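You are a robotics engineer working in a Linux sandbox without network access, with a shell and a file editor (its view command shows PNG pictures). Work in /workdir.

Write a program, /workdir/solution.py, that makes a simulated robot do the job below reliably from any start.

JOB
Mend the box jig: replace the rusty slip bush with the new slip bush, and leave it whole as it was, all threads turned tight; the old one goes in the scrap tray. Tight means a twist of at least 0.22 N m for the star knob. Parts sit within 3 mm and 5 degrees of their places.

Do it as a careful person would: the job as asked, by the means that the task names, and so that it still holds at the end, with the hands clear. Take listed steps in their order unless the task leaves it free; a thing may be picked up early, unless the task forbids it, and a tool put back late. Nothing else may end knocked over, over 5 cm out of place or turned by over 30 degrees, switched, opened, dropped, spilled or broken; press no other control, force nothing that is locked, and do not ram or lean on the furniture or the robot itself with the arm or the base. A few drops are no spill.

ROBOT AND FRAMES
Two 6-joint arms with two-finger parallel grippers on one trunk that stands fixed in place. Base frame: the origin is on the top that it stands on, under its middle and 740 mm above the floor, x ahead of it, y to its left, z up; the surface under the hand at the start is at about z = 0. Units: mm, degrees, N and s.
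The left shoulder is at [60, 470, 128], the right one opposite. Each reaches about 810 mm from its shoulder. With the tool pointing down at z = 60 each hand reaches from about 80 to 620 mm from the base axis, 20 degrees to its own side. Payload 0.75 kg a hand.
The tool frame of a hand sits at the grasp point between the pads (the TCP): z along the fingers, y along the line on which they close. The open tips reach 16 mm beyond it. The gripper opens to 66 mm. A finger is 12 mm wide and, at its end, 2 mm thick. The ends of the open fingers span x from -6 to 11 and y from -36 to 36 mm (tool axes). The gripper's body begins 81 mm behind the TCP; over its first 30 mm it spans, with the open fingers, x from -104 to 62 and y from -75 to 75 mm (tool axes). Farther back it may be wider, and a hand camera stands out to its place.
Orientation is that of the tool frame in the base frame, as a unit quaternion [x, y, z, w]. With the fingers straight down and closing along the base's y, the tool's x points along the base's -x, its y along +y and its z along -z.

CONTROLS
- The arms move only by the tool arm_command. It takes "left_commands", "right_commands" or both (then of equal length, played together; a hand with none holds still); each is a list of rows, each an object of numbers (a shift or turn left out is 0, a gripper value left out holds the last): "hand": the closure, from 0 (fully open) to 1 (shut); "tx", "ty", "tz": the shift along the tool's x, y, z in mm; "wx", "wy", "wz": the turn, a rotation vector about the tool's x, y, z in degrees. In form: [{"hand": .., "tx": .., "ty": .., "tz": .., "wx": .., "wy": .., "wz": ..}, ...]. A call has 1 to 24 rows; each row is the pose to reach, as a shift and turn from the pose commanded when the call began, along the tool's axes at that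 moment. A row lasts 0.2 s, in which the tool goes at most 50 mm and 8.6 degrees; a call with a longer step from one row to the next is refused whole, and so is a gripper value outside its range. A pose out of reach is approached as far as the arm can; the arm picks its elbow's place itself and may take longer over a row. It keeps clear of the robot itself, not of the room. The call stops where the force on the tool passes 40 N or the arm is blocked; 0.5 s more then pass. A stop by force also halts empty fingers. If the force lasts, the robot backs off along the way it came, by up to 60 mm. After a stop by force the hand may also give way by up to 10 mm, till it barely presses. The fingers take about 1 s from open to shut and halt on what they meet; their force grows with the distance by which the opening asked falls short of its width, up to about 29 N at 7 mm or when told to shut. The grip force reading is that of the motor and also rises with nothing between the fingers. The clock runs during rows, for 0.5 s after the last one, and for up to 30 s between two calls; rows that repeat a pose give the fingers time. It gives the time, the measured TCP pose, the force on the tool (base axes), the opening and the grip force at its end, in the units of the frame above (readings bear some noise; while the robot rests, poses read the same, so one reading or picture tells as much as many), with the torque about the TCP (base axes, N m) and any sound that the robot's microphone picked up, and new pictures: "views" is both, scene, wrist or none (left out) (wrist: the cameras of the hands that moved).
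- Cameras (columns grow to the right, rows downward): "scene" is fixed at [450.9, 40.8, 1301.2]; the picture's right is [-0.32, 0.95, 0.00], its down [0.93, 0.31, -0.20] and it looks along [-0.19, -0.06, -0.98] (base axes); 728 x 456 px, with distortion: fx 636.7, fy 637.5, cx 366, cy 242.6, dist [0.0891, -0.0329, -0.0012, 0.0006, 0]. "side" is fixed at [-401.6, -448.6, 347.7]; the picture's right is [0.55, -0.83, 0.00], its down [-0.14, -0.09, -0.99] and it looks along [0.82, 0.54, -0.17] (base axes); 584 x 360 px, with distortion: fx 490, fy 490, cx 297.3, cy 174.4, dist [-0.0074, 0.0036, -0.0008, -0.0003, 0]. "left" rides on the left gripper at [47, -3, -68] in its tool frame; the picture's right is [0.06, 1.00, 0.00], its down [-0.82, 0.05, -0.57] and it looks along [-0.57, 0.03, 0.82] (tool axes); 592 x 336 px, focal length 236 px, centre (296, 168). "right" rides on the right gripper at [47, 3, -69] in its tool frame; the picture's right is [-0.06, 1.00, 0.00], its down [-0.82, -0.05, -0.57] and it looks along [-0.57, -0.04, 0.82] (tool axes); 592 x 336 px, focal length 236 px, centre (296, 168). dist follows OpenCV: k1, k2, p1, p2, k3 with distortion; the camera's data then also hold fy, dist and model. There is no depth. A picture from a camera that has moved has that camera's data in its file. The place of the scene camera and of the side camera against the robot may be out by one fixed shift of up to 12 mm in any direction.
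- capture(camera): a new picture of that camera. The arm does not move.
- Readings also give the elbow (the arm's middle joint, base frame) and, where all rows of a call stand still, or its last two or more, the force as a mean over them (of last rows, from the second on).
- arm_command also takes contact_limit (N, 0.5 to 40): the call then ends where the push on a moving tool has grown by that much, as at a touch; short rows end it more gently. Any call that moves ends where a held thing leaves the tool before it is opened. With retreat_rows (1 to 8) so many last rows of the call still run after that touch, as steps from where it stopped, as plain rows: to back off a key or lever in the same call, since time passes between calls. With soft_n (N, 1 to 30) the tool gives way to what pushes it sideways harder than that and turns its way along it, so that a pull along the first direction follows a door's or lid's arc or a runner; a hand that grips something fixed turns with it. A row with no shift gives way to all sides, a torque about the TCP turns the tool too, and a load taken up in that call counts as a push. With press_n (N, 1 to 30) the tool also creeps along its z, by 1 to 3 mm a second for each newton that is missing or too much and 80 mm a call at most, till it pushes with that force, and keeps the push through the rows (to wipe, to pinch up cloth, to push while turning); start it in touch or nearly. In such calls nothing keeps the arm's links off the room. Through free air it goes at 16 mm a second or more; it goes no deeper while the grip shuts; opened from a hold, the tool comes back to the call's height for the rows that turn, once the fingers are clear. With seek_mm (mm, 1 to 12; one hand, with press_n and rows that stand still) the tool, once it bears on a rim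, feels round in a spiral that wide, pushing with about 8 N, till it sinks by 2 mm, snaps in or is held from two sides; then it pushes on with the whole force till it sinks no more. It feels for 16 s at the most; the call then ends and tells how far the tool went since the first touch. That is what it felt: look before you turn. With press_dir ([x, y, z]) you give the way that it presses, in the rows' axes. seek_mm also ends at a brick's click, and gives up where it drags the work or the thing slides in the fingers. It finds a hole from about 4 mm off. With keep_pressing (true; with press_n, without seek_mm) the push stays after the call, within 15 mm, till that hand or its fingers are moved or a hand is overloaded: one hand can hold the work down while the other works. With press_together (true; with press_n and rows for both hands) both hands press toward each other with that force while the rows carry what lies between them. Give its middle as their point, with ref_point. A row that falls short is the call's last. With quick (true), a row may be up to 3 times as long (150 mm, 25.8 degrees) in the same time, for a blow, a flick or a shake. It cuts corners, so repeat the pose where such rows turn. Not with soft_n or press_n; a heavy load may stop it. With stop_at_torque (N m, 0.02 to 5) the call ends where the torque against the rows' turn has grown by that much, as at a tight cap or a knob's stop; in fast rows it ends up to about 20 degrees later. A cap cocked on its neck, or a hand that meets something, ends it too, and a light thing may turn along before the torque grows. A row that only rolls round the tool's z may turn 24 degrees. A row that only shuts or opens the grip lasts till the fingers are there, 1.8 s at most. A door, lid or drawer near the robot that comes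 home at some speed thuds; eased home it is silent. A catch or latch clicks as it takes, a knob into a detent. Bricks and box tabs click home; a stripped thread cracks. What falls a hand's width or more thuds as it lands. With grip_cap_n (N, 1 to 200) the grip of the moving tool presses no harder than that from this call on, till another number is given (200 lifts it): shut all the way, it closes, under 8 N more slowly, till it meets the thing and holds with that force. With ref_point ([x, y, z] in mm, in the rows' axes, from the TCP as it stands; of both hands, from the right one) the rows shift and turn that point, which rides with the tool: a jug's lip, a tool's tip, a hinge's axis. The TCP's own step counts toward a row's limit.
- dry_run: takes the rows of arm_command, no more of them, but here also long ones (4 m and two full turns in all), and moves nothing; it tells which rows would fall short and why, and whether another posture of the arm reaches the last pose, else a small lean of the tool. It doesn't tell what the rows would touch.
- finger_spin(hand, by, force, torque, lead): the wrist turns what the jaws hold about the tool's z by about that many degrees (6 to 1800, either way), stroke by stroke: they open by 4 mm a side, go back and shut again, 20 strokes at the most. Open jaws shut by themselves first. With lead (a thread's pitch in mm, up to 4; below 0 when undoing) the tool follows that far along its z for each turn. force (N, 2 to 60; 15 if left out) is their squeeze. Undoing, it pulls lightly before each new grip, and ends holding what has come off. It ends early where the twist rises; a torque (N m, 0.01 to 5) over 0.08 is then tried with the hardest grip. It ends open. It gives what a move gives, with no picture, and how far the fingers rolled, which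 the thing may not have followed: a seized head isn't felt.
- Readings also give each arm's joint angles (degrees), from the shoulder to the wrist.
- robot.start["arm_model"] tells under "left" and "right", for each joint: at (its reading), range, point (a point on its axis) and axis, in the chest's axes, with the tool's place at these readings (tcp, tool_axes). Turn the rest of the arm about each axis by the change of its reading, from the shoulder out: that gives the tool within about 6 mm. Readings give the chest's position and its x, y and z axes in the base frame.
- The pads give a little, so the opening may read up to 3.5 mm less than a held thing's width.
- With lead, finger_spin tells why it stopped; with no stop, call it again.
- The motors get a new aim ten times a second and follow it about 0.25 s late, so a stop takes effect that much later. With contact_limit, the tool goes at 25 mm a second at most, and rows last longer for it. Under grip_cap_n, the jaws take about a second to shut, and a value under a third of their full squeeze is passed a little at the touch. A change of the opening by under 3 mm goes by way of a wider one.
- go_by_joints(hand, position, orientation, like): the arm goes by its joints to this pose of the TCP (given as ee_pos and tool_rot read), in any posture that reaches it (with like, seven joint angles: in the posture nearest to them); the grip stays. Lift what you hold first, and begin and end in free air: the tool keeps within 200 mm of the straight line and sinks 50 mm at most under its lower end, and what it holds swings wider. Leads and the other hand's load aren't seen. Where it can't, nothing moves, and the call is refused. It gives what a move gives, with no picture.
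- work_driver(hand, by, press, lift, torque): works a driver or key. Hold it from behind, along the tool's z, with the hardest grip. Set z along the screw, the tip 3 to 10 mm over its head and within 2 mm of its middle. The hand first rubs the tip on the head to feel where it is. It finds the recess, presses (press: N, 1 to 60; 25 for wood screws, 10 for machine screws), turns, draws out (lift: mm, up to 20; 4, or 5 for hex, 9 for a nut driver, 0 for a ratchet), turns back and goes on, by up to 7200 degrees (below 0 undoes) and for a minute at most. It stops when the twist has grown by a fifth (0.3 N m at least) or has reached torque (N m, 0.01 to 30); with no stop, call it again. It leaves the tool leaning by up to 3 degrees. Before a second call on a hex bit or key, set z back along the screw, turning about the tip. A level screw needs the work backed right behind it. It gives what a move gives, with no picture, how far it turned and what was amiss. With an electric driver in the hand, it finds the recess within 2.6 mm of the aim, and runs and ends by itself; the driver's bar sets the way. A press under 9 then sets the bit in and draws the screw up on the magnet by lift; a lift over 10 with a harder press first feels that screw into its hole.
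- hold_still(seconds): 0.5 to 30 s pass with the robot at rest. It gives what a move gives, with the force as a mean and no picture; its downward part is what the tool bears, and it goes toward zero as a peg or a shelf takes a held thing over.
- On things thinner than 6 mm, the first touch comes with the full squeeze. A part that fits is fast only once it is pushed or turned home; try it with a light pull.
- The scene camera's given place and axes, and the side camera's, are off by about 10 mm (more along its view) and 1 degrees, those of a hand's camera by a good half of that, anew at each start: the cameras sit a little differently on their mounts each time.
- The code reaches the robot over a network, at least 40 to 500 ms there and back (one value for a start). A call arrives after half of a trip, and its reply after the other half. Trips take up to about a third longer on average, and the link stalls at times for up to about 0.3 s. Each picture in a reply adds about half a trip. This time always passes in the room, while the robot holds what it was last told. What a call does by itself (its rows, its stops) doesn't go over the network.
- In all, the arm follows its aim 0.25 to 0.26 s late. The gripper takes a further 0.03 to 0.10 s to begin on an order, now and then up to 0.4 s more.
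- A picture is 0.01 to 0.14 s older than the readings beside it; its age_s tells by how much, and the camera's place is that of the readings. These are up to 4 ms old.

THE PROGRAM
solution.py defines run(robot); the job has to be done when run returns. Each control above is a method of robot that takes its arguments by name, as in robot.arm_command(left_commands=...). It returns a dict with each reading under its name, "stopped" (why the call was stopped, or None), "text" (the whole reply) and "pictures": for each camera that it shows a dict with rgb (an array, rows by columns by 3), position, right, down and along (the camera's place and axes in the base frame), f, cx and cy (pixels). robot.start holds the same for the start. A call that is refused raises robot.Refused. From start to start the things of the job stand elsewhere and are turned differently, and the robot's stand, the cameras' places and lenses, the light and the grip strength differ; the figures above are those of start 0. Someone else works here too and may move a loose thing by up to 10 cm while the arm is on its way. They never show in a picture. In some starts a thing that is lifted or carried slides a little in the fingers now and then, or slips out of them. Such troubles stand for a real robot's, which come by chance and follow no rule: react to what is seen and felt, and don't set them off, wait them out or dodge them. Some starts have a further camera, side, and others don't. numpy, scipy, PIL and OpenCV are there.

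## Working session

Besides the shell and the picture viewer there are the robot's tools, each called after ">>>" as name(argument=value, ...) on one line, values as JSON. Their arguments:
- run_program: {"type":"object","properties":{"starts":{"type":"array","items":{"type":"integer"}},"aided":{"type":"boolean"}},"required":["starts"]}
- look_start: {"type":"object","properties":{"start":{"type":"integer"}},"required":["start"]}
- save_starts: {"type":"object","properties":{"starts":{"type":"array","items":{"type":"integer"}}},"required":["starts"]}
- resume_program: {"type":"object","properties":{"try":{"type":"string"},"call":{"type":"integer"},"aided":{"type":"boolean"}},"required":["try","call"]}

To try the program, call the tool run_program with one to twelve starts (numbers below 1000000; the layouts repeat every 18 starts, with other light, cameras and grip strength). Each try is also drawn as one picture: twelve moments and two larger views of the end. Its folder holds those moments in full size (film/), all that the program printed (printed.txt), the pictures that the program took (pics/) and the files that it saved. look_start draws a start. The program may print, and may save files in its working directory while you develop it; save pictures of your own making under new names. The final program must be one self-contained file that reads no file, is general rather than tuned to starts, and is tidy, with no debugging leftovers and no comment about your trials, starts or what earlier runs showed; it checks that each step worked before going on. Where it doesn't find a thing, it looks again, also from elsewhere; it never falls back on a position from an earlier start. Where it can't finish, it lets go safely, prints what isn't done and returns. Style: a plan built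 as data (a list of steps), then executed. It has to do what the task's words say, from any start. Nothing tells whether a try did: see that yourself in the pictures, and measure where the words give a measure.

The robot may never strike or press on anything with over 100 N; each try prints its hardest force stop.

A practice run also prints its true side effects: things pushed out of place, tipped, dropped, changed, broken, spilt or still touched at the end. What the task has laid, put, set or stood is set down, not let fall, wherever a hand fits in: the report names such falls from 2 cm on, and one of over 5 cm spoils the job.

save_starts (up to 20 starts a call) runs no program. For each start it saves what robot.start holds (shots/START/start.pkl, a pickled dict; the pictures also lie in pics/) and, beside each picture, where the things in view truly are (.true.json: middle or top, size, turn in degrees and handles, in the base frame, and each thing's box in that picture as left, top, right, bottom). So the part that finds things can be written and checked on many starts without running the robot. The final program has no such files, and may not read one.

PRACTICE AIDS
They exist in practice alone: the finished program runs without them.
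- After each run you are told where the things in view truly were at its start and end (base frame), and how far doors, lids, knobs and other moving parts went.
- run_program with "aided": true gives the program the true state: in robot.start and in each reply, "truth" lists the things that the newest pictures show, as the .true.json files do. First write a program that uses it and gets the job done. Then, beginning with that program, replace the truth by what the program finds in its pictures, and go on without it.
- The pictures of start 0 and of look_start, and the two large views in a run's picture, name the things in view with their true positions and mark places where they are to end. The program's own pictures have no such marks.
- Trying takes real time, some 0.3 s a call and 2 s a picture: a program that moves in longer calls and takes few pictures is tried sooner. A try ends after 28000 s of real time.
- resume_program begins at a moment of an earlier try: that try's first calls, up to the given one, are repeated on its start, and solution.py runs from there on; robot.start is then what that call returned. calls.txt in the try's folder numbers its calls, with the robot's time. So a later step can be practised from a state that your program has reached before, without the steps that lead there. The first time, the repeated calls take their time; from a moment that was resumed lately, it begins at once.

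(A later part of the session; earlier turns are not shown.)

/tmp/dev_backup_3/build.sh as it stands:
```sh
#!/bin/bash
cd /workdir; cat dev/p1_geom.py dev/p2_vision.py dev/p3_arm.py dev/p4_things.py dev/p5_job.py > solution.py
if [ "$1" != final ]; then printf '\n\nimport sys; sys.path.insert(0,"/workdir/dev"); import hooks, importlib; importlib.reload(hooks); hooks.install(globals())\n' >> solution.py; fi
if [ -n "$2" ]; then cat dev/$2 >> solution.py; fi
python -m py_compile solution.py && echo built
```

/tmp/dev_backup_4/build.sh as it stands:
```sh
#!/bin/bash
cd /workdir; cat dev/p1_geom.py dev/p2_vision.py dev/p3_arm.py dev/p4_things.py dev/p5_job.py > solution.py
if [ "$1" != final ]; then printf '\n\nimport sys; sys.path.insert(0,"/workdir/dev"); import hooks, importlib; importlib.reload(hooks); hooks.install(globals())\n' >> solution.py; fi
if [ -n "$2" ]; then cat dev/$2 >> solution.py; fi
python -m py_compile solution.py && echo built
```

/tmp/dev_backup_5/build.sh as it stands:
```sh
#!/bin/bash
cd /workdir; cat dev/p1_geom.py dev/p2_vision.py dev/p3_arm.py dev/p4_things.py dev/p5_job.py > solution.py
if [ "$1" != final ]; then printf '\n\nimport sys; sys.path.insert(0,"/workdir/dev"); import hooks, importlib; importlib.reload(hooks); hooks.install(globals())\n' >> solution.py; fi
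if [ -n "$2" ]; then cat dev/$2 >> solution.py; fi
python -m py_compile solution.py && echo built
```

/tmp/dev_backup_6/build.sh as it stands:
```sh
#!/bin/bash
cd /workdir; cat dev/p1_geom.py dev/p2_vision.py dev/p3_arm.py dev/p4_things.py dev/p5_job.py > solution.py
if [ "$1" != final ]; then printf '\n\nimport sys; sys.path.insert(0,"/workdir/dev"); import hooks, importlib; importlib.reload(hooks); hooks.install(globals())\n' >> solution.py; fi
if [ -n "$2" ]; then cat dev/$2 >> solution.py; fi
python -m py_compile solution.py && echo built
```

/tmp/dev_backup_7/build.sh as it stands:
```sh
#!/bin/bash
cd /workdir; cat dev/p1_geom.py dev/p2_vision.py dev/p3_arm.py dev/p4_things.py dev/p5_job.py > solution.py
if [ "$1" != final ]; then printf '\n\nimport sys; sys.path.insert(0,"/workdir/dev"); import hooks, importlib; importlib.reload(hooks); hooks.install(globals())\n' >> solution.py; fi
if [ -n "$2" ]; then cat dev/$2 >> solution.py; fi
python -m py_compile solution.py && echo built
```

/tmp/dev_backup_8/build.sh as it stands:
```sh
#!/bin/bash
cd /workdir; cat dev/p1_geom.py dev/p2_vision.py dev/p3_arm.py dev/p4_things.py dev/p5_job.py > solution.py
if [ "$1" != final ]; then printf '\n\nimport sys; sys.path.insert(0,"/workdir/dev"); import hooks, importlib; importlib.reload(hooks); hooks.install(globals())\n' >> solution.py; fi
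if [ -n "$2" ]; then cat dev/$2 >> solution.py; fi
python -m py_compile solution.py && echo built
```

View /workdir/runs/051_start286/film.png

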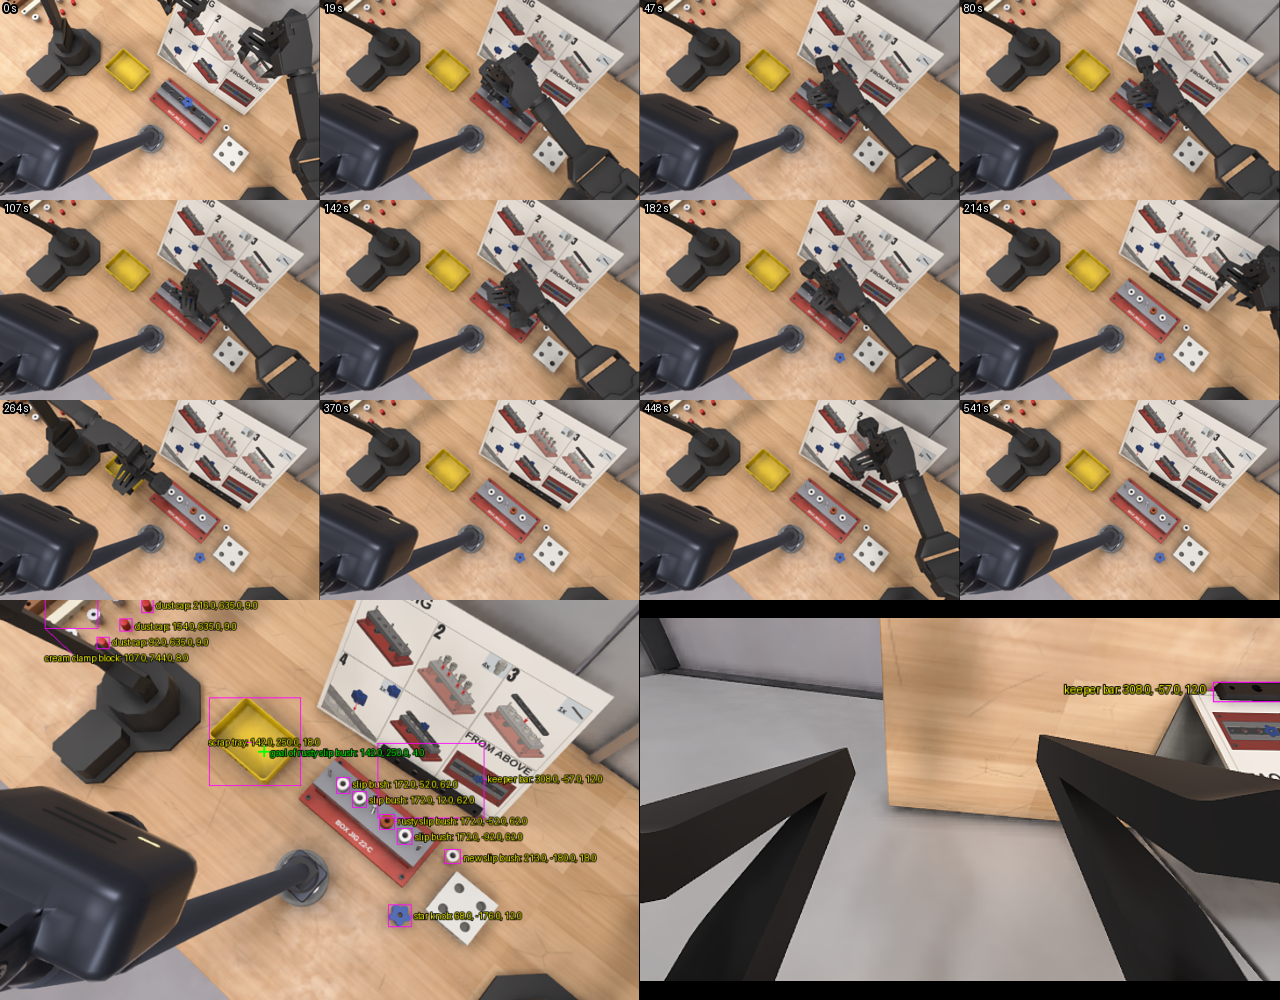

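```bash
cd /workdir && dev/build.sh final && awk 'length>120' solution.py | wc -l && wc -l solution.py && md5sum solution.py && python -m pyflakes solution.py 2>/dev/null; cp -r dev /tmp/dev_backup_9; grep -n -i -E "truth|debug|dbg|start [0-9]|trial|open\(|pickle" solution.py
```

```text
built
0
2009 solution.py
1082f48a913fe9e41afcb19999dd4171  solution.py
```

```bash
cd /workdir && sed -n 1,420p solution.py
```

```text
"""Mend the box jig: change its rusty slip bush for the new one."""
from collections import namedtuple
from contextlib import suppress
from copy import copy
from dataclasses import dataclass, replace
from functools import cached_property
from itertools import product
from operator import attrgetter

import cv2
import numpy as np
from scipy import ndimage
from scipy.sparse.csgraph import dijkstra
from scipy.spatial import KDTree
from scipy.spatial.transform import Rotation

# ---------------------------------------------------------------- geometry
# Poses are 4 x 4 matrices; lengths are in mm and angles in degrees.

X, Y, Z = np.eye(3)


def pose(position=(0, 0, 0), rotation=np.eye(3)):
    out = np.eye(4)
    out[:3, :3], out[:3, 3] = rotation, position
    return out


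def shift(x=0.0, y=0.0, z=0.0):
    return pose((x, y, z))


def lifted(frame, height):
    return shift(z=height) @ frame


def turn(axis, angle=1.0):
    vector = np.asarray(axis, float) * angle
    return pose(rotation=Rotation.from_rotvec(vector, degrees=True).as_matrix())


def twists(steps):
    """Poses from rows of a shift and a rotation vector."""
    steps = np.atleast_2d(np.array(steps, float))
    out = np.tile(np.eye(4), (len(steps), 1, 1))
    out[:, :3, :3] = Rotation.from_rotvec(steps[:, 3:], degrees=True).as_matrix()
    out[:, :3, 3] = steps[:, :3]
    return out


def twist(step):
    return twists(step)[0]


def untwist(frame):
    return np.r_[frame[:3, 3], Rotation.from_matrix(frame[:3, :3]).as_rotvec(degrees=True)]


def inverse(frame):
    return pose(-frame[:3, :3].T @ frame[:3, 3], frame[:3, :3].T)


def carry(frame, points):
    """Points taken through one pose, or through each of a stack of poses."""
    if frame.ndim == 2:
        return np.asarray(points, float) @ frame[:3, :3].T + frame[:3, 3]
    return points @ frame[:, :3, :3].transpose(0, 2, 1) + frame[:, None, :3, 3]


def norm(vector):
    return np.linalg.norm(vector, axis=-1)


def unit(vector):
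    return vector / np.maximum(norm(vector), 1e-9)[..., None]


def angle_between(a, b):
    return np.degrees(np.arccos(np.clip(unit(a) @ unit(b), -1, 1)))


def yaw_of(frame):
    return np.degrees(np.arctan2(frame[1, 0], frame[0, 0]))


def wrapped(angle, period=360.0):
    return (angle + period / 2) % period - period / 2


def gap(goal, frame):
    """Shift and turn, in the outer axes, that take a pose to the goal."""
    rotation = Rotation.from_matrix(goal[:3, :3] @ frame[:3, :3].T)
    return np.r_[goal[:3, 3] - frame[:3, 3], rotation.as_rotvec(degrees=True)]


def moved(frame, step):
    """The pose shifted, and turned about its own origin, in the outer axes."""
    return pose(frame[:3, 3] + step[:3], turn(step[3:])[:3, :3] @ frame[:3, :3])


def grid(*axes):
    return np.stack(np.meshgrid(*axes, indexing="ij"), -1).reshape(-1, len(axes))


def span(limit, step):
    count = int(round(limit / step))
    return np.arange(-count, count + 1) * float(step)


# ---------------------------------------------------------------- shapes

WOOD, RED, GREY = (205, 170, 130), (165, 70, 65), (130, 135, 150)
BLACK, BLUE, RUST, YELLOW = (50, 50, 55), (40, 70, 150), (140, 72, 40), (200, 175, 40)
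METAL = (np.nan,) * 3   # mirrors its surroundings, so its edges may run either way
TINTS = {WOOD: (0.18, -0.25), METAL: (-0.04, 0.04), RED: (0.74, -0.08), BLUE: (-0.1, 0.38), RUST: (0.58, -0.48),
         YELLOW: (0.12, -1.34)}
CASTS = grid(span(0.2, 0.04) + 0.12, span(0.2, 0.04) - 0.08)    # the shifts in tint that lamps and cameras give

CELL = 3.0              # the bench is mapped in square cells
CELLS = grid(np.arange(-120, 660, CELL), np.arange(-720, 520, CELL))
PLAN_SIZE = tuple(len(np.unique(axis)) for axis in CELLS.T)

Edges = namedtuple("Edges", "points tangents tones")
Fit = namedtuple("Fit", "pose support count firmness", defaults=(0.0, 0, None))


def circle(radius, x=0.0, y=0.0, corners=36):
    angles = np.arange(corners) * 2 * np.pi / corners
    return np.c_[x + radius * np.cos(angles), y + radius * np.sin(angles)]


def rectangle(half_x, half_y, x=0.0, y=0.0):
    return np.array([(1, -1), (1, 1), (-1, 1), (-1, -1)]) * (half_x, half_y) + (x, y)


def raised(outline, z):
    return np.c_[outline, np.full(len(outline), float(z))]


def along_outline(outline, spacing=3.0):
    """Points along a closed outline, with the direction and the number of their side."""
    sides = np.roll(outline, -1, 0) - outline
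    counts = np.maximum(1, np.round(norm(sides) / spacing)).astype(int)
    index = np.repeat(np.arange(len(outline)), counts)
    share = np.concatenate([(np.arange(n) + 0.5) / n for n in counts])
    return outline[index] + sides[index] * share[:, None], unit(sides)[index], index


class Prism:
    """An anticlockwise outline drawn out along z, with round holes in its end faces."""

    def __init__(self, outline, low, high, colour, holes=(), traced=True, hollow=False):
        self.outline, self.low, self.high = np.asarray(outline, float), low, high
        self.colour, self.traced, self.hollow = colour, traced, hollow
        self.rim, self.rim_way, self.rim_side = along_outline(self.outline)
        self.holes = [along_outline(circle(*hole, corners=24)[::-1]) for hole in holes]
        sides = np.roll(self.outline, -1, 0) - self.outline
        self.normals = np.c_[sides[:, 1], -sides[:, 0]]

    def remoteness(self, eye):
        return (abs(np.clip(eye[2], self.low, self.high) - eye[2]),
                norm(self.outline.mean(0) - eye[:2]))

    def edges(self, eye):
        """The edges that face the eye, as (points, tangents, kind), the solid on their left."""
        facing = ((eye[:2] - self.outline) * self.normals).sum(1) > 0
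        seen = facing[self.rim_side]
        found = []
        for z, face_seen, way in ((self.high, eye[2] > self.high, 1), (self.low, eye[2] < self.low, -1)):
            rim, tangents = raised(self.rim, z), way * raised(self.rim_way, 0)
            if not face_seen:
                found.append((rim[seen], -tangents[seen], "outline"))
                continue
            found.append((rim[~seen], tangents[~seen], "outline"))
            if not self.hollow:
                found.append((rim[seen], tangents[seen], "crease"))
            found += [(raised(p, z), way * raised(t, 0), "hole") for p, t, _ in self.holes]
        heights = np.arange(self.low + 1.5, self.high - 1, 2.0)
        for corner in np.flatnonzero(facing != np.roll(facing, 1)):
            points = np.c_[np.tile(self.outline[corner], (len(heights), 1)), heights]
            found.append((points, np.tile(-Z if facing[corner] else Z, (len(heights), 1)), "outline"))
        return found

    @cached_property
    def surface(self):
        """Points that are spread over the walls and the upper face."""
        middle = self.outline.mean(0)
        rings = np.linspace(0, 1, int(norm(self.rim - middle).min() / 6) + 2)[:0 if self.hollow else -1]
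        levels = np.linspace(self.low, self.high, int((self.high - self.low) / 7) + 2)
        return np.concatenate([raised(self.rim, z) for z in levels]
                              + [raised(middle + ring * (self.rim[::2] - middle), self.high) for ring in rings])

    def paint(self, canvas, view, frame, value):
        ends = [view.project(carry(frame, raised(self.outline, z))) for z in (self.low, self.high)]
        if not np.isfinite(ends).all():
            return
        low, high = np.round(np.clip(ends, -9000, 9000) * 8).astype(np.int32)
        sides = np.stack([low, np.roll(low, -1, 0), np.roll(high, -1, 0), high], 1)
        for polygon in (low, high, *sides):
            cv2.fillPoly(canvas, [polygon], value, shift=3)


# ---------------------------------------------------------------- pictures

class View:
    """A picture with its lens; fitted poses are in the camera's own frame."""

    def __init__(self, picture):
        self.rgb = picture["rgb"].astype(np.float32)
        self.smooth = cv2.GaussianBlur(self.rgb, (0, 0), 0.6)
        self.size = np.array(self.rgb.shape[1::-1])
        self.focal = np.array([picture["f"], picture.get("fy", picture["f"])])
        self.centre = np.array([picture["cx"], picture["cy"]], float)
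        self.distortion = np.asarray(picture.get("dist", np.zeros(5)), float)
        axes = np.array([picture[name] for name in ("right", "down", "along")]).T
        self.camera = pose(picture["position"], Rotation.from_matrix(axes).as_matrix())
        self.hidden = np.zeros(self.rgb.shape[:2], np.uint8)

    @cached_property
    def colours(self):
        """For each known colour, the pixels that come nearest to it; the bench tells the picture's cast."""
        tints, light, wood_light = tint(self.smooth), self.smooth[..., 1], 160.0
        burnt = self.smooth > 250
        lit = (light > 70) & ~burnt.any(-1)
        tints = tints - rough_cast(tints[lit])
        for _ in range(3):
            near = (norm(tints - TINTS[WOOD]) < 0.12) & lit
            if near.mean() > 0.02:
                tints, wood_light = tints - np.median(tints[near], 0) + TINTS[WOOD], np.median(light[near])

        # A channel that is burnt out may be brighter than it reads; where all are, the colour counts as none.
        tints[burnt[..., 0], 0] = np.maximum(tints[burnt[..., 0], 0], 0.07)
        tints[burnt[..., 1], 1] -= 0.03
        tints[burnt[..., 1:].all(-1)] = TINTS[METAL]
        nearest = np.argmin([norm(tints - value) for value in TINTS.values()], 0)
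        masks = {colour: nearest == number for number, colour in enumerate(TINTS)}
        masks[BLACK] = masks[METAL] & (light < 0.62 * wood_light) | masks[WOOD] & (light < 0.35 * wood_light)
        masks[METAL] &= ~masks[BLACK]
        masks[WOOD] &= ~masks[BLACK]
        return masks

    @cached_property
    def ground(self):
        """The pixels of what parts may lie on: the bench, the jig's base and the tray."""
        return self.colours[WOOD] | self.colours[RED] | self.colours[YELLOW]

    def isolated(self, colour):
        """The same view, with all that has another colour painted over like the bench."""
        own = ndimage.binary_fill_holes(ndimage.binary_opening(self.colours[colour], np.ones((3, 3))))
        share = cv2.GaussianBlur(own.astype(np.float32), (0, 0), 0.6)[..., None]
        view = copy(self)
        view.rgb = view.smooth = share * self.smooth + (1 - share) * np.float32(WOOD)
        view.colours, view.ground = {**self.colours, colour: own}, ~own
        return view

    def project(self, points):
        depth = np.where(points[..., 2:] > 5, points[..., 2:], np.nan)
        flat = points[..., :2] / depth
        if self.distortion.any():
            k1, k2, p1, p2, k3 = self.distortion
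            x, y = flat[..., 0], flat[..., 1]
            r2 = np.minimum(x * x + y * y, 1.0)
            radial = 1 + r2 * (k1 + r2 * (k2 + r2 * k3))
            flat = np.stack([x * radial + 2 * p1 * x * y + p2 * (r2 + 2 * x * x),
                             y * radial + 2 * p2 * x * y + p1 * (r2 + 2 * y * y)], -1)
        return flat * self.focal + self.centre

    def plan(self, mask, z):
        """The cells of the bench, at some height, that lie in sight on a mask's pixels."""
        pixels = self.project(carry(inverse(self.camera), raised(CELLS, z)))
        return (self.contains(pixels) & self.read((mask > 0) & (self.hidden == 0), pixels)).reshape(PLAN_SIZE)

    def contains(self, pixels, margin=2):
        return ((pixels >= margin) & (pixels <= self.size - 1 - margin)).all(-1)

    def read(self, image, pixels):
        index = np.clip(np.round(np.nan_to_num(pixels)), 0, self.size - 1).astype(int)
        return image[index[..., 1], index[..., 0]]

    def sample(self, image, pixels):
        where = np.nan_to_num(pixels, nan=-9.0).astype(np.float32)
        return cv2.remap(image, where, None, cv2.INTER_LINEAR, borderMode=cv2.BORDER_REPLICATE)

    def trace(self, frame, edges):
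        """The pixels of edge points, and their normals out of the solid."""
        pixels = self.project(carry(frame, edges.points))
        way = unit(self.project(carry(frame, edges.points + 0.2 * edges.tangents)) - pixels)
        return pixels, np.stack([-way[..., 1], way[..., 0]], -1)

    def cover(self, shape, frame):
        """The pixels that a shape covers."""
        mask = np.zeros_like(self.hidden)
        for prism in shape:
            prism.paint(mask, self, frame, 1)
        return cv2.dilate(mask, np.ones((5, 5), np.uint8))

    def visible_edges(self, shape, frame, hidden):
        """A shape's edges in sight, each with the step in colour that it should show."""
        eye = inverse(frame)[:3, 3]
        order = sorted(shape, key=lambda prism: prism.remoteness(eye), reverse=True)
        labels = np.zeros_like(self.hidden)
        for number, prism in enumerate(order, 1):
            prism.paint(labels, self, frame, number)
        labels[hidden > 0] = len(order) + 1
        colours = np.array([WOOD] + [prism.colour for prism in order] + [METAL])
        parts = [(np.zeros((0, 3)),) * 3]
        for number, prism in enumerate(order, 1):
            for points, tangents, kind in prism.edges(eye) if prism.traced else ():
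                pixels, normals = self.trace(frame, Edges(points, tangents, None))
                inner, outer = (self.read(labels, pixels + way * normals) for way in (-1.5, 2.5))
                beyond = outer < number if kind == "outline" else outer == number
                keep = self.contains(pixels, 3) & (inner == number) & beyond
                tones = unit(colours[number] - colours[outer])
                if kind != "outline":
                    tones[:] = unit(np.ones(3)) if kind == "hole" and prism.colour not in (BLACK, METAL) else 0
                parts.append((points[keep], tangents[keep], np.nan_to_num(tones[keep])))
        return Edges(*(np.concatenate(column) for column in zip(*parts)))

    def find_edges(self, pixels, normals, tones, reach):
        """How far along each normal the best edge lies, and how strong it is."""
        steps = span(reach + 2, 0.5)
        profile = self.sample(self.smooth, pixels[:, None] + steps[:, None] * normals[:, None])
        strength = contrast(profile[:, :-4] - profile[:, 4:], tones[:, None])
        steps = steps[2:-2]
        middle = strength[:, 1:-1]
        peaks = (middle >= strength[:, :-2]) & (middle >= strength[:, 2:])
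        merit = np.sqrt(middle) * peaks * np.exp(-0.5 * (steps[1:-1] / (0.8 * reach)) ** 2)
        best, rows = merit.argmax(1) + 1, np.arange(len(pixels))
        before, peak, after = (strength[rows, best + k] for k in (-1, 0, 1))
        fine = np.clip(0.5 * (after - before) / np.maximum(2 * peak - before - after, 1e-3), -1, 1)
        return steps[best] + 0.5 * fine, np.where(merit.max(1) > 0, peak, 0)

    def fit(self, edges_at, frame, doubt, reaches, pivot=None):
        """Pull a pose onto the picture's edges, within a doubt about the axes of the pivot."""
        pivot = frame if pivot is None else pivot
        rest, step, doubt = inverse(pivot) @ frame, np.zeros(6), np.array(doubt, float)
        for reach in reaches:
            frame = pivot @ twist(step) @ rest
            edges = edges_at(frame)
            if len(edges.points) < 12:
                return Fit(frame)
            pixels, normals = self.trace(frame, edges)
            offsets, strength = self.find_edges(pixels, normals, edges.tones, reach)
            targets = pixels + offsets[:, None] * normals
            trust = np.clip((strength - 6) / 25, 0, 1)
            for _ in range(4):
                probes = pivot @ twists(step + np.r_[np.zeros((1, 6)), 0.01 * np.eye(6)]) @ rest
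                misses = np.nan_to_num(((self.project(carry(probes, edges.points)) - targets) * normals).sum(-1))
                slopes = (misses[1:] - misses[0]) / 0.01
                weights = 2 * trust / (1 + (misses[0] / max(0.35 * reach, 0.6)) ** 2) ** 2
                firmness = (slopes * weights) @ slopes.T + np.diag(doubt ** -2)
                step -= np.linalg.solve(firmness, (slopes * weights) @ misses[0] + step / doubt ** 2)
        agreed = (np.abs(misses[0]) < 1.0) & (strength > 10)
        return Fit(pivot @ twist(step) @ rest, agreed.mean(), int(agreed.sum()), firmness)

    def rank(self, edges, frames, blur):
        """How well each of many poses lays the same edges on the blurred picture."""
        blurred = cv2.GaussianBlur(self.rgb, (0, 0), blur)
        stride = max(1, len(edges.points) // 220)
        edges = Edges(*(column[::stride] for column in edges))
        scores = []
        for batch in np.array_split(frames, len(frames) // 500 + 1):
            pixels, normals = self.trace(batch, edges)
            inner, outer = (self.sample(blurred, pixels + way * blur * normals) for way in (-1.2, 1.2))
            strength = contrast(inner - outer, edges.tones)
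            clear = self.contains(pixels) & (self.read(self.hidden, pixels) == 0)
            scores.append(np.where(clear, strength / (strength + 30), 0.15).mean(1))
        return np.concatenate(scores)

    def locate(self, shape, frame, doubt, steps=None, pivot=None, hidden=None, blur=2.0, tries=4):
        """The pose of a shape, sought among steps about the pivot and then fitted."""
        hidden = self.hidden if hidden is None else hidden

        def edges_at(guess):
            return self.visible_edges(shape, guess, hidden)

        if steps is None:
            return self.fit(edges_at, frame, doubt, (6, 4, 2.5, 1.5, 1.5), pivot)
        pivot = frame if pivot is None else pivot
        pivots = pivot @ twists(steps)
        frames = pivots @ inverse(pivot) @ frame
        edges = self.visible_edges(shape, frame, np.zeros_like(hidden))
        if len(edges.points) < 12:
            return Fit(frame)
        scores = self.rank(edges, frames, blur)
        marks = self.project(carry(frames, edges.points[::len(edges.points) // 8]))
        fits = []
        for _ in range(tries):
            best = scores.argmax()
            fits.append(self.fit(edges_at, frames[best], doubt, (2.5 * blur, 4, 2.5, 1.5, 1.5), pivots[best]))
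            scores[np.nan_to_num(norm(marks - marks[best])).max(1) < 3 * blur] = 0
        return max(fits, key=lambda fit: fit.support * fit.count)


def tint(rgb):
    """Red and blue against green, whatever the brightness."""
    logs = np.log(rgb + 8.0)
    return logs[..., ::2] - logs[..., 1:2]


def rough_cast(tints):
    """The shift that best explains some pixels' tints as those of wood, or else of grey things."""
    shifted = tints[::len(tints) // 500 + 1] - CASTS[:, None]
    wood, grey = (np.exp(-(norm(shifted - TINTS[colour]) / 0.11) ** 2) for colour in (WOOD, METAL))
    evidence = np.log(0.01 + wood + 0.82 * grey).sum(1) / max(shifted.shape[1], 1)
    return CASTS[np.argmax(evidence - 1.3 * norm(CASTS) ** 2)]


def contrast(steps, tones):
    """The size of steps in colour, as far as they go the way that is expected."""
    size = norm(steps)
    agreement = np.where(tones.any(-1), np.maximum((steps * tones).sum(-1), 0), 0.7 * size)
    return np.sqrt(size * agreement)


# ---------------------------------------------------------------- arms

JOINTS = [0, 1, 3, 4, 5, 6]     # the third of the seven readings is no joint
FULL_OPENING = 66.0
ROW_NAMES = ("tx", "ty", "tz", "wx", "wy", "wz")
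```

>>> run_program(starts=[3014,3015,3016,3017,3018,3019,3020,3021,3022,3023,3024,3025])

```text
start 3014: the program ran to its end; ended at 595 s after 247 calls; force stops 0; side effects: none; picture: runs/052_start3014/film.png
truly, at the start (base frame, mm): slip bush middle [222.0, 52.0, 62.0], turned -90.0 degrees; slip bush middle [222.0, 12.0, 62.0], turned -90.0 degrees; new slip bush middle [151.0, -139.0, 18.0], turned -33.0 degrees; slip bush middle [222.0, -92.0, 62.0], turned -90.0 degrees; keeper bar middle [222.0, -20.0, 85.0], turned -90.0 degrees; star knob middle [222.0, -20.0, 102.0], turned -90.0 degrees; rusty slip bush middle [222.0, -52.0, 62.0], turned -90.0 degrees; scrap tray top [192.0, 250.0, 4.0], turned -90.0 degrees; leaflet middle [424.0, 15.0, 133.0], turned -92.0 degrees; scrap tray middle [192.0, 250.0, 18.0], turned -90.0 degrees
truly, at the end (base frame, mm): slip bush middle [222.0, 52.0, 62.0], turned -90.0 degrees; slip bush middle [222.0, 12.0, 62.0], turned -90.0 degrees; new slip bush middle [222.0, -52.0, 62.0], turned -2.0 degrees; slip bush middle [222.0, -92.0, 62.0], turned -90.0 degrees; keeper bar middle [222.0, -21.0, 85.0], turned -90.0 degrees; star knob middle [222.0, -20.0, 102.0], turned 177.0 degrees; rusty slip bush middle [192.0, 249.0, 22.0], turned -74.0 degrees; scrap tray top [192.0, 250.0, 4.0], turned -90.0 degrees; dust cap middle [328.0, 635.0, 9.0], turned 0.0 degrees; dust cap middle [266.0, 635.0, 9.0], turned 0.0 degrees; dust cap middle [204.0, 635.0, 9.0], turned 0.0 degrees; dust cap middle [142.0, 635.0, 9.0], turned 0.0 degrees; cream clamp block middle [323.0, 744.0, 8.0], turned -90.0 degrees; brown clamp block middle [323.0, 798.0, 12.0], turned -90.0 degrees; cream clamp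 block middle [157.0, 744.0, 8.0], turned -90.0 degrees; scrap tray middle [192.0, 250.0, 18.0], turned -90.0 degrees
The jig is mended.

start 3015: the program ran to its end; ended at 593 s after 282 calls; force stops 0; side effects: none; picture: runs/052_start3015/film.png
truly, at the start (base frame, mm): slip bush middle [172.0, 52.0, 62.0], turned -90.0 degrees; slip bush middle [172.0, 12.0, 62.0], turned -90.0 degrees; new slip bush middle [123.0, -164.0, 18.0], turned -71.0 degrees; slip bush middle [172.0, -92.0, 62.0], turned -90.0 degrees; keeper bar middle [172.0, -20.0, 85.0], turned -90.0 degrees; star knob middle [172.0, -20.0, 102.0], turned -90.0 degrees; rusty slip bush middle [172.0, -52.0, 62.0], turned -90.0 degrees; scrap tray top [142.0, 250.0, 4.0], turned -90.0 degrees; leaflet middle [388.0, -158.0, 133.0], turned -79.0 degrees; scrap tray middle [142.0, 250.0, 18.0], turned -90.0 degrees
truly, at the end (base frame, mm): slip bush middle [172.0, 52.0, 62.0], turned -90.0 degrees; slip bush middle [172.0, 12.0, 62.0], turned -90.0 degrees; new slip bush middle [172.0, -52.0, 62.0], turned -72.0 degrees; slip bush middle [172.0, -92.0, 62.0], turned -90.0 degrees; keeper bar middle [172.0, -21.0, 85.0], turned -90.0 degrees; star knob middle [172.0, -20.0, 102.0], turned 107.0 degrees; rusty slip bush middle [145.0, 251.0, 22.0], turned -90.0 degrees; scrap tray top [142.0, 250.0, 4.0], turned -90.0 degrees; leaflet middle [388.0, -158.0, 133.0], turned -79.0 degrees; scrap tray middle [142.0, 250.0, 18.0], turned -90.0 degrees
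Trying to put the keeper bar back: the keeper bar has slipped out of the fingers.
Trying to put the keeper bar back: the keeper bar has slipped out of the fingers.
The jig is mended.

start 3016: the program ran to its end; ended at 501 s after 252 calls; force stops 0; side effects: none; picture: runs/052_start3016/film.png
truly, at the start (base frame, mm): slip bush middle [322.0, 52.0, 62.0], turned -90.0 degrees; slip bush middle [322.0, 12.0, 62.0], turned -90.0 degrees; new slip bush middle [156.0, -207.0, 18.0], turned 101.0 degrees; slip bush middle [322.0, -92.0, 62.0], turned -90.0 degrees; keeper bar middle [322.0, -20.0, 85.0], turned -90.0 degrees; star knob middle [322.0, -20.0, 102.0], turned -90.0 degrees; rusty slip bush middle [322.0, -52.0, 62.0], turned -90.0 degrees; scrap tray top [292.0, 250.0, 4.0], turned -90.0 degrees; scrap tray middle [292.0, 250.0, 18.0], turned -90.0 degrees; leaflet middle [570.0, -104.0, 133.0], turned -97.0 degrees
truly, at the end (base frame, mm): slip bush middle [322.0, 52.0, 62.0], turned -90.0 degrees; slip bush middle [322.0, 12.0, 62.0], turned -90.0 degrees; new slip bush middle [322.0, -52.0, 62.0], turned 94.0 degrees; slip bush middle [322.0, -92.0, 62.0], turned -90.0 degrees; keeper bar middle [322.0, -21.0, 85.0], turned -90.0 degrees; star knob middle [322.0, -20.0, 102.0], turned 36.0 degrees; rusty slip bush middle [295.0, 248.0, 22.0], turned -61.0 degrees; scrap tray top [292.0, 250.0, 4.0], turned -90.0 degrees; dust cap middle [304.0, 635.0, 9.0], turned 0.0 degrees; dust cap middle [366.0, 635.0, 9.0], turned 0.0 degrees; dust cap middle [242.0, 635.0, 9.0], turned 0.0 degrees; dust cap middle [428.0, 635.0, 9.0], turned 0.0 degrees; cream clamp block middle [257.0, 744.0, 8.0], turned -90.0 degrees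; cream clamp block middle [423.0, 744.0, 8.0], turned -90.0 degrees; scrap tray middle [292.0, 250.0, 18.0], turned -90.0 degrees; brown clamp block middle [257.0, 798.0, 12.0], turned -90.0 degrees
The jig is mended.

start 3017: the program ran to its end; ended at 618 s after 259 calls; force stops 0; side effects: none; picture: runs/052_start3017/film.png
truly, at the start (base frame, mm): slip bush middle [322.0, 2.0, 62.0], turned -90.0 degrees; slip bush middle [322.0, -38.0, 62.0], turned -90.0 degrees; new slip bush middle [169.0, -103.0, 18.0], turned -125.0 degrees; slip bush middle [322.0, -142.0, 62.0], turned -90.0 degrees; keeper bar middle [322.0, -70.0, 85.0], turned -90.0 degrees; star knob middle [322.0, -70.0, 102.0], turned -90.0 degrees; rusty slip bush middle [322.0, -102.0, 62.0], turned -90.0 degrees; scrap tray top [292.0, 200.0, 4.0], turned -90.0 degrees; scrap tray middle [292.0, 200.0, 18.0], turned -90.0 degrees; leaflet middle [533.0, -85.0, 133.0], turned -83.0 degrees
truly, at the end (base frame, mm): slip bush middle [322.0, 2.0, 62.0], turned -90.0 degrees; slip bush middle [322.0, -38.0, 62.0], turned -90.0 degrees; new slip bush middle [322.0, -102.0, 62.0], turned -140.0 degrees; slip bush middle [322.0, -142.0, 62.0], turned -90.0 degrees; keeper bar middle [322.0, -70.0, 85.0], turned -90.0 degrees; star knob middle [322.0, -70.0, 102.0], turned 164.0 degrees; rusty slip bush middle [293.0, 177.0, 22.0], turned -132.0 degrees; scrap tray top [292.0, 200.0, 4.0], turned -90.0 degrees; scrap tray middle [292.0, 200.0, 18.0], turned -90.0 degrees
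The jig is mended.

start 3018: the program ran to its end; ended at 489 s after 243 calls; force stops 0; side effects: none; picture: runs/052_start3018/film.png
truly, at the start (base frame, mm): slip bush middle [322.0, -48.0, 62.0], turned -90.0 degrees; slip bush middle [322.0, -88.0, 62.0], turned -90.0 degrees; new slip bush middle [411.0, -108.0, 18.0], turned 159.0 degrees; slip bush middle [322.0, -192.0, 62.0], turned -90.0 degrees; keeper bar middle [322.0, -120.0, 85.0], turned -90.0 degrees; star knob middle [322.0, -120.0, 102.0], turned -90.0 degrees; rusty slip bush middle [322.0, -152.0, 62.0], turned -90.0 degrees; scrap tray top [292.0, 150.0, 4.0], turned -90.0 degrees; scrap tray middle [292.0, 150.0, 18.0], turned -90.0 degrees; leaflet middle [566.0, -139.0, 133.0], turned -92.0 degrees
truly, at the end (base frame, mm): slip bush middle [322.0, -48.0, 62.0], turned -90.0 degrees; slip bush middle [322.0, -88.0, 62.0], turned -90.0 degrees; new slip bush middle [322.0, -152.0, 62.0], turned 141.0 degrees; slip bush middle [322.0, -192.0, 62.0], turned -90.0 degrees; keeper bar middle [322.0, -120.0, 85.0], turned -90.0 degrees; star knob middle [322.0, -120.0, 102.0], turned 177.0 degrees; rusty slip bush middle [293.0, 154.0, 22.0], turned -120.0 degrees; scrap tray top [292.0, 150.0, 4.0], turned -90.0 degrees; dust cap middle [304.0, 535.0, 9.0], turned 0.0 degrees; dust cap middle [366.0, 535.0, 9.0], turned 0.0 degrees; dust cap middle [242.0, 535.0, 9.0], turned 0.0 degrees; dust cap middle [428.0, 535.0, 9.0], turned 0.0 degrees; cream clamp block middle [257.0, 644.0, 8.0], turned -90.0 degrees; cream clamp block middle [423.0, 644.0, 8.0], turned -90.0 degrees; brown clamp block middle [257.0, 698.0, 12.0], turned -90.0 degrees; brown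 clamp block middle [423.0, 698.0, 12.0], turned -90.0 degrees
The jig is mended.

start 3019: the program ran to its end; ended at 549 s after 253 calls; force stops 0; side effects: none; picture: runs/052_start3019/film.png
truly, at the start (base frame, mm): slip bush middle [222.0, 52.0, 62.0], turned -90.0 degrees; slip bush middle [222.0, 12.0, 62.0], turned -90.0 degrees; new slip bush middle [315.0, -90.0, 18.0], turned 22.0 degrees; slip bush middle [222.0, -92.0, 62.0], turned -90.0 degrees; keeper bar middle [222.0, -20.0, 85.0], turned -90.0 degrees; star knob middle [222.0, -20.0, 102.0], turned -90.0 degrees; rusty slip bush middle [222.0, -52.0, 62.0], turned -90.0 degrees; scrap tray top [192.0, 250.0, 4.0], turned -90.0 degrees; leaflet middle [471.0, -26.0, 133.0], turned -86.0 degrees; scrap tray middle [192.0, 250.0, 18.0], turned -90.0 degrees
truly, at the end (base frame, mm): slip bush middle [222.0, 52.0, 62.0], turned -90.0 degrees; slip bush middle [222.0, 12.0, 62.0], turned -90.0 degrees; new slip bush middle [222.0, -52.0, 62.0], turned -7.0 degrees; slip bush middle [222.0, -92.0, 62.0], turned -90.0 degrees; keeper bar middle [221.0, -21.0, 85.0], turned -90.0 degrees; star knob middle [222.0, -20.0, 102.0], turned -44.0 degrees; rusty slip bush middle [193.0, 248.0, 22.0], turned -76.0 degrees; scrap tray top [192.0, 250.0, 4.0], turned -90.0 degrees; dust cap middle [328.0, 635.0, 9.0], turned 0.0 degrees; dust cap middle [266.0, 635.0, 9.0], turned 0.0 degrees; dust cap middle [204.0, 635.0, 9.0], turned 0.0 degrees; dust cap middle [142.0, 635.0, 9.0], turned 0.0 degrees; cream clamp block middle [323.0, 744.0, 8.0], turned -90.0 degrees; scrap tray middle [192.0, 250.0, 18.0], turned -90.0 degrees; brown clamp block middle [323.0,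 798.0, 12.0], turned -90.0 degrees; cream clamp block middle [157.0, 744.0, 8.0], turned -90.0 degrees
The jig is mended.

start 3020: the program ran to its end; ended at 635 s after 304 calls; force stops 0; side effects: none; picture: runs/052_start3020/film.png
truly, at the start (base frame, mm): slip bush middle [322.0, 102.0, 62.0], turned -90.0 degrees; slip bush middle [322.0, 62.0, 62.0], turned -90.0 degrees; new slip bush middle [405.0, -54.0, 18.0], turned -126.0 degrees; slip bush middle [322.0, -42.0, 62.0], turned -90.0 degrees; keeper bar middle [322.0, 30.0, 85.0], turned -90.0 degrees; star knob middle [322.0, 30.0, 102.0], turned -90.0 degrees; rusty slip bush middle [322.0, -2.0, 62.0], turned -90.0 degrees; scrap tray top [292.0, 300.0, 4.0], turned -90.0 degrees; scrap tray middle [292.0, 300.0, 18.0], turned -90.0 degrees; leaflet middle [583.0, 90.0, 133.0], turned -89.0 degrees
truly, at the end (base frame, mm): slip bush middle [322.0, 102.0, 62.0], turned -90.0 degrees; slip bush middle [322.0, 62.0, 62.0], turned -90.0 degrees; new slip bush middle [322.0, -2.0, 62.0], turned 5.0 degrees; slip bush middle [322.0, -42.0, 62.0], turned -90.0 degrees; keeper bar middle [322.0, 30.0, 85.0], turned -90.0 degrees; star knob middle [322.0, 30.0, 102.0], turned 33.0 degrees; rusty slip bush middle [295.0, 296.0, 22.0], turned -59.0 degrees; scrap tray top [292.0, 300.0, 4.0], turned -90.0 degrees; dust cap middle [304.0, 685.0, 9.0], turned 0.0 degrees; scrap tray middle [292.0, 300.0, 18.0], turned -90.0 degrees; cream clamp block middle [257.0, 794.0, 8.0], turned -90.0 degrees; cream clamp block middle [423.0, 794.0, 8.0], turned -90.0 degrees
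Trying to fit the new bush: the new slip bush has slipped out of the fingers.
Trying to start the star knob on its thread: the star knob has not caught its thread.
The jig is mended.

start 3021: the program ran to its end; ended at 583 s after 273 calls; force stops 0; side effects: none; picture: runs/052_start3021/film.png
truly, at the start (base frame, mm): slip bush middle [172.0, 52.0, 62.0], turned -90.0 degrees; slip bush middle [172.0, 12.0, 62.0], turned -90.0 degrees; new slip bush middle [244.0, -161.0, 18.0], turned 90.0 degrees; slip bush middle [172.0, -92.0, 62.0], turned -90.0 degrees; keeper bar middle [172.0, -20.0, 85.0], turned -90.0 degrees; star knob middle [172.0, -20.0, 102.0], turned -90.0 degrees; rusty slip bush middle [172.0, -52.0, 62.0], turned -90.0 degrees; scrap tray top [142.0, 250.0, 4.0], turned -90.0 degrees; leaflet middle [388.0, -35.0, 133.0], turned -94.0 degrees; scrap tray middle [142.0, 250.0, 18.0], turned -90.0 degrees
truly, at the end (base frame, mm): slip bush middle [172.0, 52.0, 62.0], turned -90.0 degrees; slip bush middle [172.0, 12.0, 62.0], turned -90.0 degrees; new slip bush middle [172.0, -52.0, 62.0], turned -6.0 degrees; slip bush middle [172.0, -92.0, 62.0], turned -90.0 degrees; keeper bar middle [172.0, -19.0, 85.0], turned -90.0 degrees; star knob middle [172.0, -20.0, 102.0], turned -107.0 degrees; rusty slip bush middle [141.0, 248.0, 22.0], turned -75.0 degrees; scrap tray top [142.0, 250.0, 4.0], turned -90.0 degrees; dust cap middle [278.0, 635.0, 9.0], turned 0.0 degrees; dust cap middle [216.0, 635.0, 9.0], turned 0.0 degrees; dust cap middle [154.0, 635.0, 9.0], turned 0.0 degrees; cream clamp block middle [273.0, 744.0, 8.0], turned -90.0 degrees; brown clamp block middle [273.0, 798.0, 12.0], turned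 -90.0 degrees; scrap tray middle [142.0, 250.0, 18.0], turned -90.0 degrees; cream clamp block middle [107.0, 744.0, 8.0], turned -90.0 degrees; black clamp block middle [273.0, 852.0, 9.0], turned -90.0 degrees
Trying to start the star knob on its thread: the star knob has not caught its thread.
The jig is mended.

start 3022: the program ran to its end; ended at 662 s after 261 calls; force stops 0; side effects: none; picture: runs/052_start3022/film.png
truly, at the start (base frame, mm): slip bush middle [172.0, 52.0, 62.0], turned -90.0 degrees; slip bush middle [172.0, 12.0, 62.0], turned -90.0 degrees; new slip bush middle [213.0, -180.0, 18.0], turned -112.0 degrees; slip bush middle [172.0, -92.0, 62.0], turned -90.0 degrees; keeper bar middle [172.0, -20.0, 85.0], turned -90.0 degrees; star knob middle [172.0, -20.0, 102.0], turned -90.0 degrees; rusty slip bush middle [172.0, -52.0, 62.0], turned -90.0 degrees; scrap tray top [142.0, 250.0, 4.0], turned -90.0 degrees; leaflet middle [386.0, 13.0, 133.0], turned -86.0 degrees; scrap tray middle [142.0, 250.0, 18.0], turned -90.0 degrees
truly, at the end (base frame, mm): slip bush middle [172.0, 52.0, 62.0], turned -90.0 degrees; slip bush middle [172.0, 12.0, 62.0], turned -90.0 degrees; new slip bush middle [172.0, -52.0, 62.0], turned -155.0 degrees; slip bush middle [172.0, -92.0, 62.0], turned -90.0 degrees; keeper bar middle [172.0, -20.0, 85.0], turned -90.0 degrees; star knob middle [172.0, -20.0, 102.0], turned 178.0 degrees; rusty slip bush middle [143.0, 247.0, 22.0], turned -75.0 degrees; scrap tray top [142.0, 250.0, 4.0], turned -90.0 degrees; dust cap middle [278.0, 635.0, 9.0], turned 0.0 degrees; dust cap middle [216.0, 635.0, 9.0], turned 0.0 degrees; dust cap middle [154.0, 635.0, 9.0],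 turned 0.0 degrees; cream clamp block middle [273.0, 744.0, 8.0], turned -90.0 degrees; dust cap middle [92.0, 635.0, 9.0], turned 0.0 degrees; brown clamp block middle [273.0, 798.0, 12.0], turned -90.0 degrees; scrap tray middle [142.0, 250.0, 18.0], turned -90.0 degrees
Trying to fit the new bush: the new slip bush has slipped out of the fingers.
The jig is mended.

start 3023: the program ran to its end; ended at 1043 s after 433 calls; force stops 0; side effects: none; picture: runs/052_start3023/film.png
truly, at the start (base frame, mm): slip bush middle [322.0, -48.0, 62.0], turned -90.0 degrees; slip bush middle [322.0, -88.0, 62.0], turned -90.0 degrees; new slip bush middle [399.0, -104.0, 18.0], turned -27.0 degrees; slip bush middle [322.0, -192.0, 62.0], turned -90.0 degrees; keeper bar middle [322.0, -120.0, 85.0], turned -90.0 degrees; star knob middle [322.0, -120.0, 102.0], turned -90.0 degrees; rusty slip bush middle [322.0, -152.0, 62.0], turned -90.0 degrees; scrap tray top [292.0, 150.0, 4.0], turned -90.0 degrees; scrap tray middle [292.0, 150.0, 18.0], turned -90.0 degrees; leaflet middle [561.0, -231.0, 133.0], turned -92.0 degrees
truly, at the end (base frame, mm): slip bush middle [322.0, -48.0, 62.0], turned -90.0 degrees; slip bush middle [322.0, -88.0, 62.0], turned -90.0 degrees; new slip bush middle [322.0, -152.0, 62.0], turned 55.0 degrees; slip bush middle [322.0, -192.0, 62.0], turned -90.0 degrees; keeper bar middle [322.0, -120.0, 85.0], turned -90.0 degrees; star knob middle [322.0, -120.0, 102.0], turned 102.0 degrees; rusty slip bush middle [278.0, 191.0, 22.0], turned -105.0 degrees; scrap tray top [292.0, 150.0, 4.0], turned -90.0 degrees; dust cap middle [304.0, 535.0, 9.0], turned 0.0 degrees; dust cap middle [366.0, 535.0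, 9.0], turned 0.0 degrees; dust cap middle [242.0, 535.0, 9.0], turned 0.0 degrees; dust cap middle [428.0, 535.0, 9.0], turned 0.0 degrees; cream clamp block middle [257.0, 644.0, 8.0], turned -90.0 degrees; cream clamp block middle [423.0, 644.0, 8.0], turned -90.0 degrees; brown clamp block middle [257.0, 698.0, 12.0], turned -90.0 degrees; brown clamp block middle [423.0, 698.0, 12.0], turned -90.0 degrees
Trying to fit the new bush: the new slip bush has slipped out of the fingers.
The jig is mended.

start 3024: the program ran to its end; ended at 574 s after 244 calls; force stops 0; side effects: none; picture: runs/052_start3024/film.png
truly, at the start (base frame, mm): slip bush middle [322.0, -48.0, 62.0], turned -90.0 degrees; slip bush middle [322.0, -88.0, 62.0], turned -90.0 degrees; new slip bush middle [251.0, -80.0, 18.0], turned -9.0 degrees; slip bush middle [322.0, -192.0, 62.0], turned -90.0 degrees; keeper bar middle [322.0, -120.0, 85.0], turned -90.0 degrees; star knob middle [322.0, -120.0, 102.0], turned -90.0 degrees; rusty slip bush middle [322.0, -152.0, 62.0], turned -90.0 degrees; scrap tray top [292.0, 150.0, 4.0], turned -90.0 degrees; scrap tray middle [292.0, 150.0, 18.0], turned -90.0 degrees; leaflet middle [515.0, -175.0, 133.0], turned -104.0 degrees
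truly, at the end (base frame, mm): slip bush middle [322.0, -48.0, 62.0], turned -90.0 degrees; slip bush middle [322.0, -88.0, 62.0], turned -90.0 degrees; new slip bush middle [322.0, -152.0, 62.0], turned 37.0 degrees; slip bush middle [322.0, -192.0, 62.0], turned -90.0 degrees; keeper bar middle [322.0, -120.0, 85.0], turned -90.0 degrees; star knob middle [322.0, -120.0, 102.0], turned 176.0 degrees; rusty slip bush middle [296.0, 157.0, 22.0], turned -150.0 degrees; scrap tray top [292.0, 151.0, 4.0], turned -90.0 degrees; dust cap middle [304.0, 535.0, 9.0], turned 0.0 degrees; dust cap middle [366.0, 535.0, 9.0], turned 0.0 degrees; dust cap middle [242.0, 535.0, 9.0], turned 0.0 degrees; dust cap middle [428.0, 535.0, 9.0], turned 0.0 degrees; cream clamp block middle [257.0, 644.0, 8.0], turned -90.0 degrees; cream clamp block middle [423.0, 644.0, 8.0], turned -90.0 degrees; brown clamp block middle [257.0, 698.0, 12.0], turned -90.0 degrees; brown clamp block middle [423.0, 698.0, 12.0], turned -90.0 degrees
The jig is mended.

start 3025: the program ran to its end; ended at 553 s after 244 calls; force stops 0; side effects: none; picture: runs/052_start3025/film.png
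truly, at the start (base frame, mm): slip bush middle [222.0, 102.0, 62.0], turned -90.0 degrees; slip bush middle [222.0, 62.0, 62.0], turned -90.0 degrees; new slip bush middle [148.0, -261.0, 18.0], turned 105.0 degrees; slip bush middle [222.0, -42.0, 62.0], turned -90.0 degrees; keeper bar middle [222.0, 30.0, 85.0], turned -90.0 degrees; star knob middle [222.0, 30.0, 102.0], turned -90.0 degrees; rusty slip bush middle [222.0, -2.0, 62.0], turned -90.0 degrees; scrap tray top [192.0, 300.0, 4.0], turned -90.0 degrees; leaflet middle [450.0, -80.0, 133.0], turned -98.0 degrees; scrap tray middle [192.0, 300.0, 18.0], turned -90.0 degrees
truly, at the end (base frame, mm): slip bush middle [222.0, 102.0, 62.0], turned -90.0 degrees; slip bush middle [222.0, 62.0, 62.0], turned -90.0 degrees; new slip bush middle [222.0, -2.0, 62.0], turned 127.0 degrees; slip bush middle [222.0, -42.0, 62.0], turned -90.0 degrees; keeper bar middle [221.0, 31.0, 85.0], turned -90.0 degrees; star knob middle [222.0, 30.0, 102.0], turned 176.0 degrees; rusty slip bush middle [192.0, 294.0, 22.0], turned -73.0 degrees; scrap tray top [192.0, 300.0, 4.0], turned -90.0 degrees; dust cap middle [328.0, 685.0, 9.0], turned 0.0 degrees; dust cap middle [266.0, 685.0, 9.0], turned 0.0 degrees; dust cap middle [204.0, 685.0, 9.0], turned 0.0 degrees; scrap tray middle [192.0, 300.0, 18.0], turned -90.0 degrees; dust cap middle [142.0, 685.0, 9.0], turned 0.0 degrees
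The jig is mended.
```

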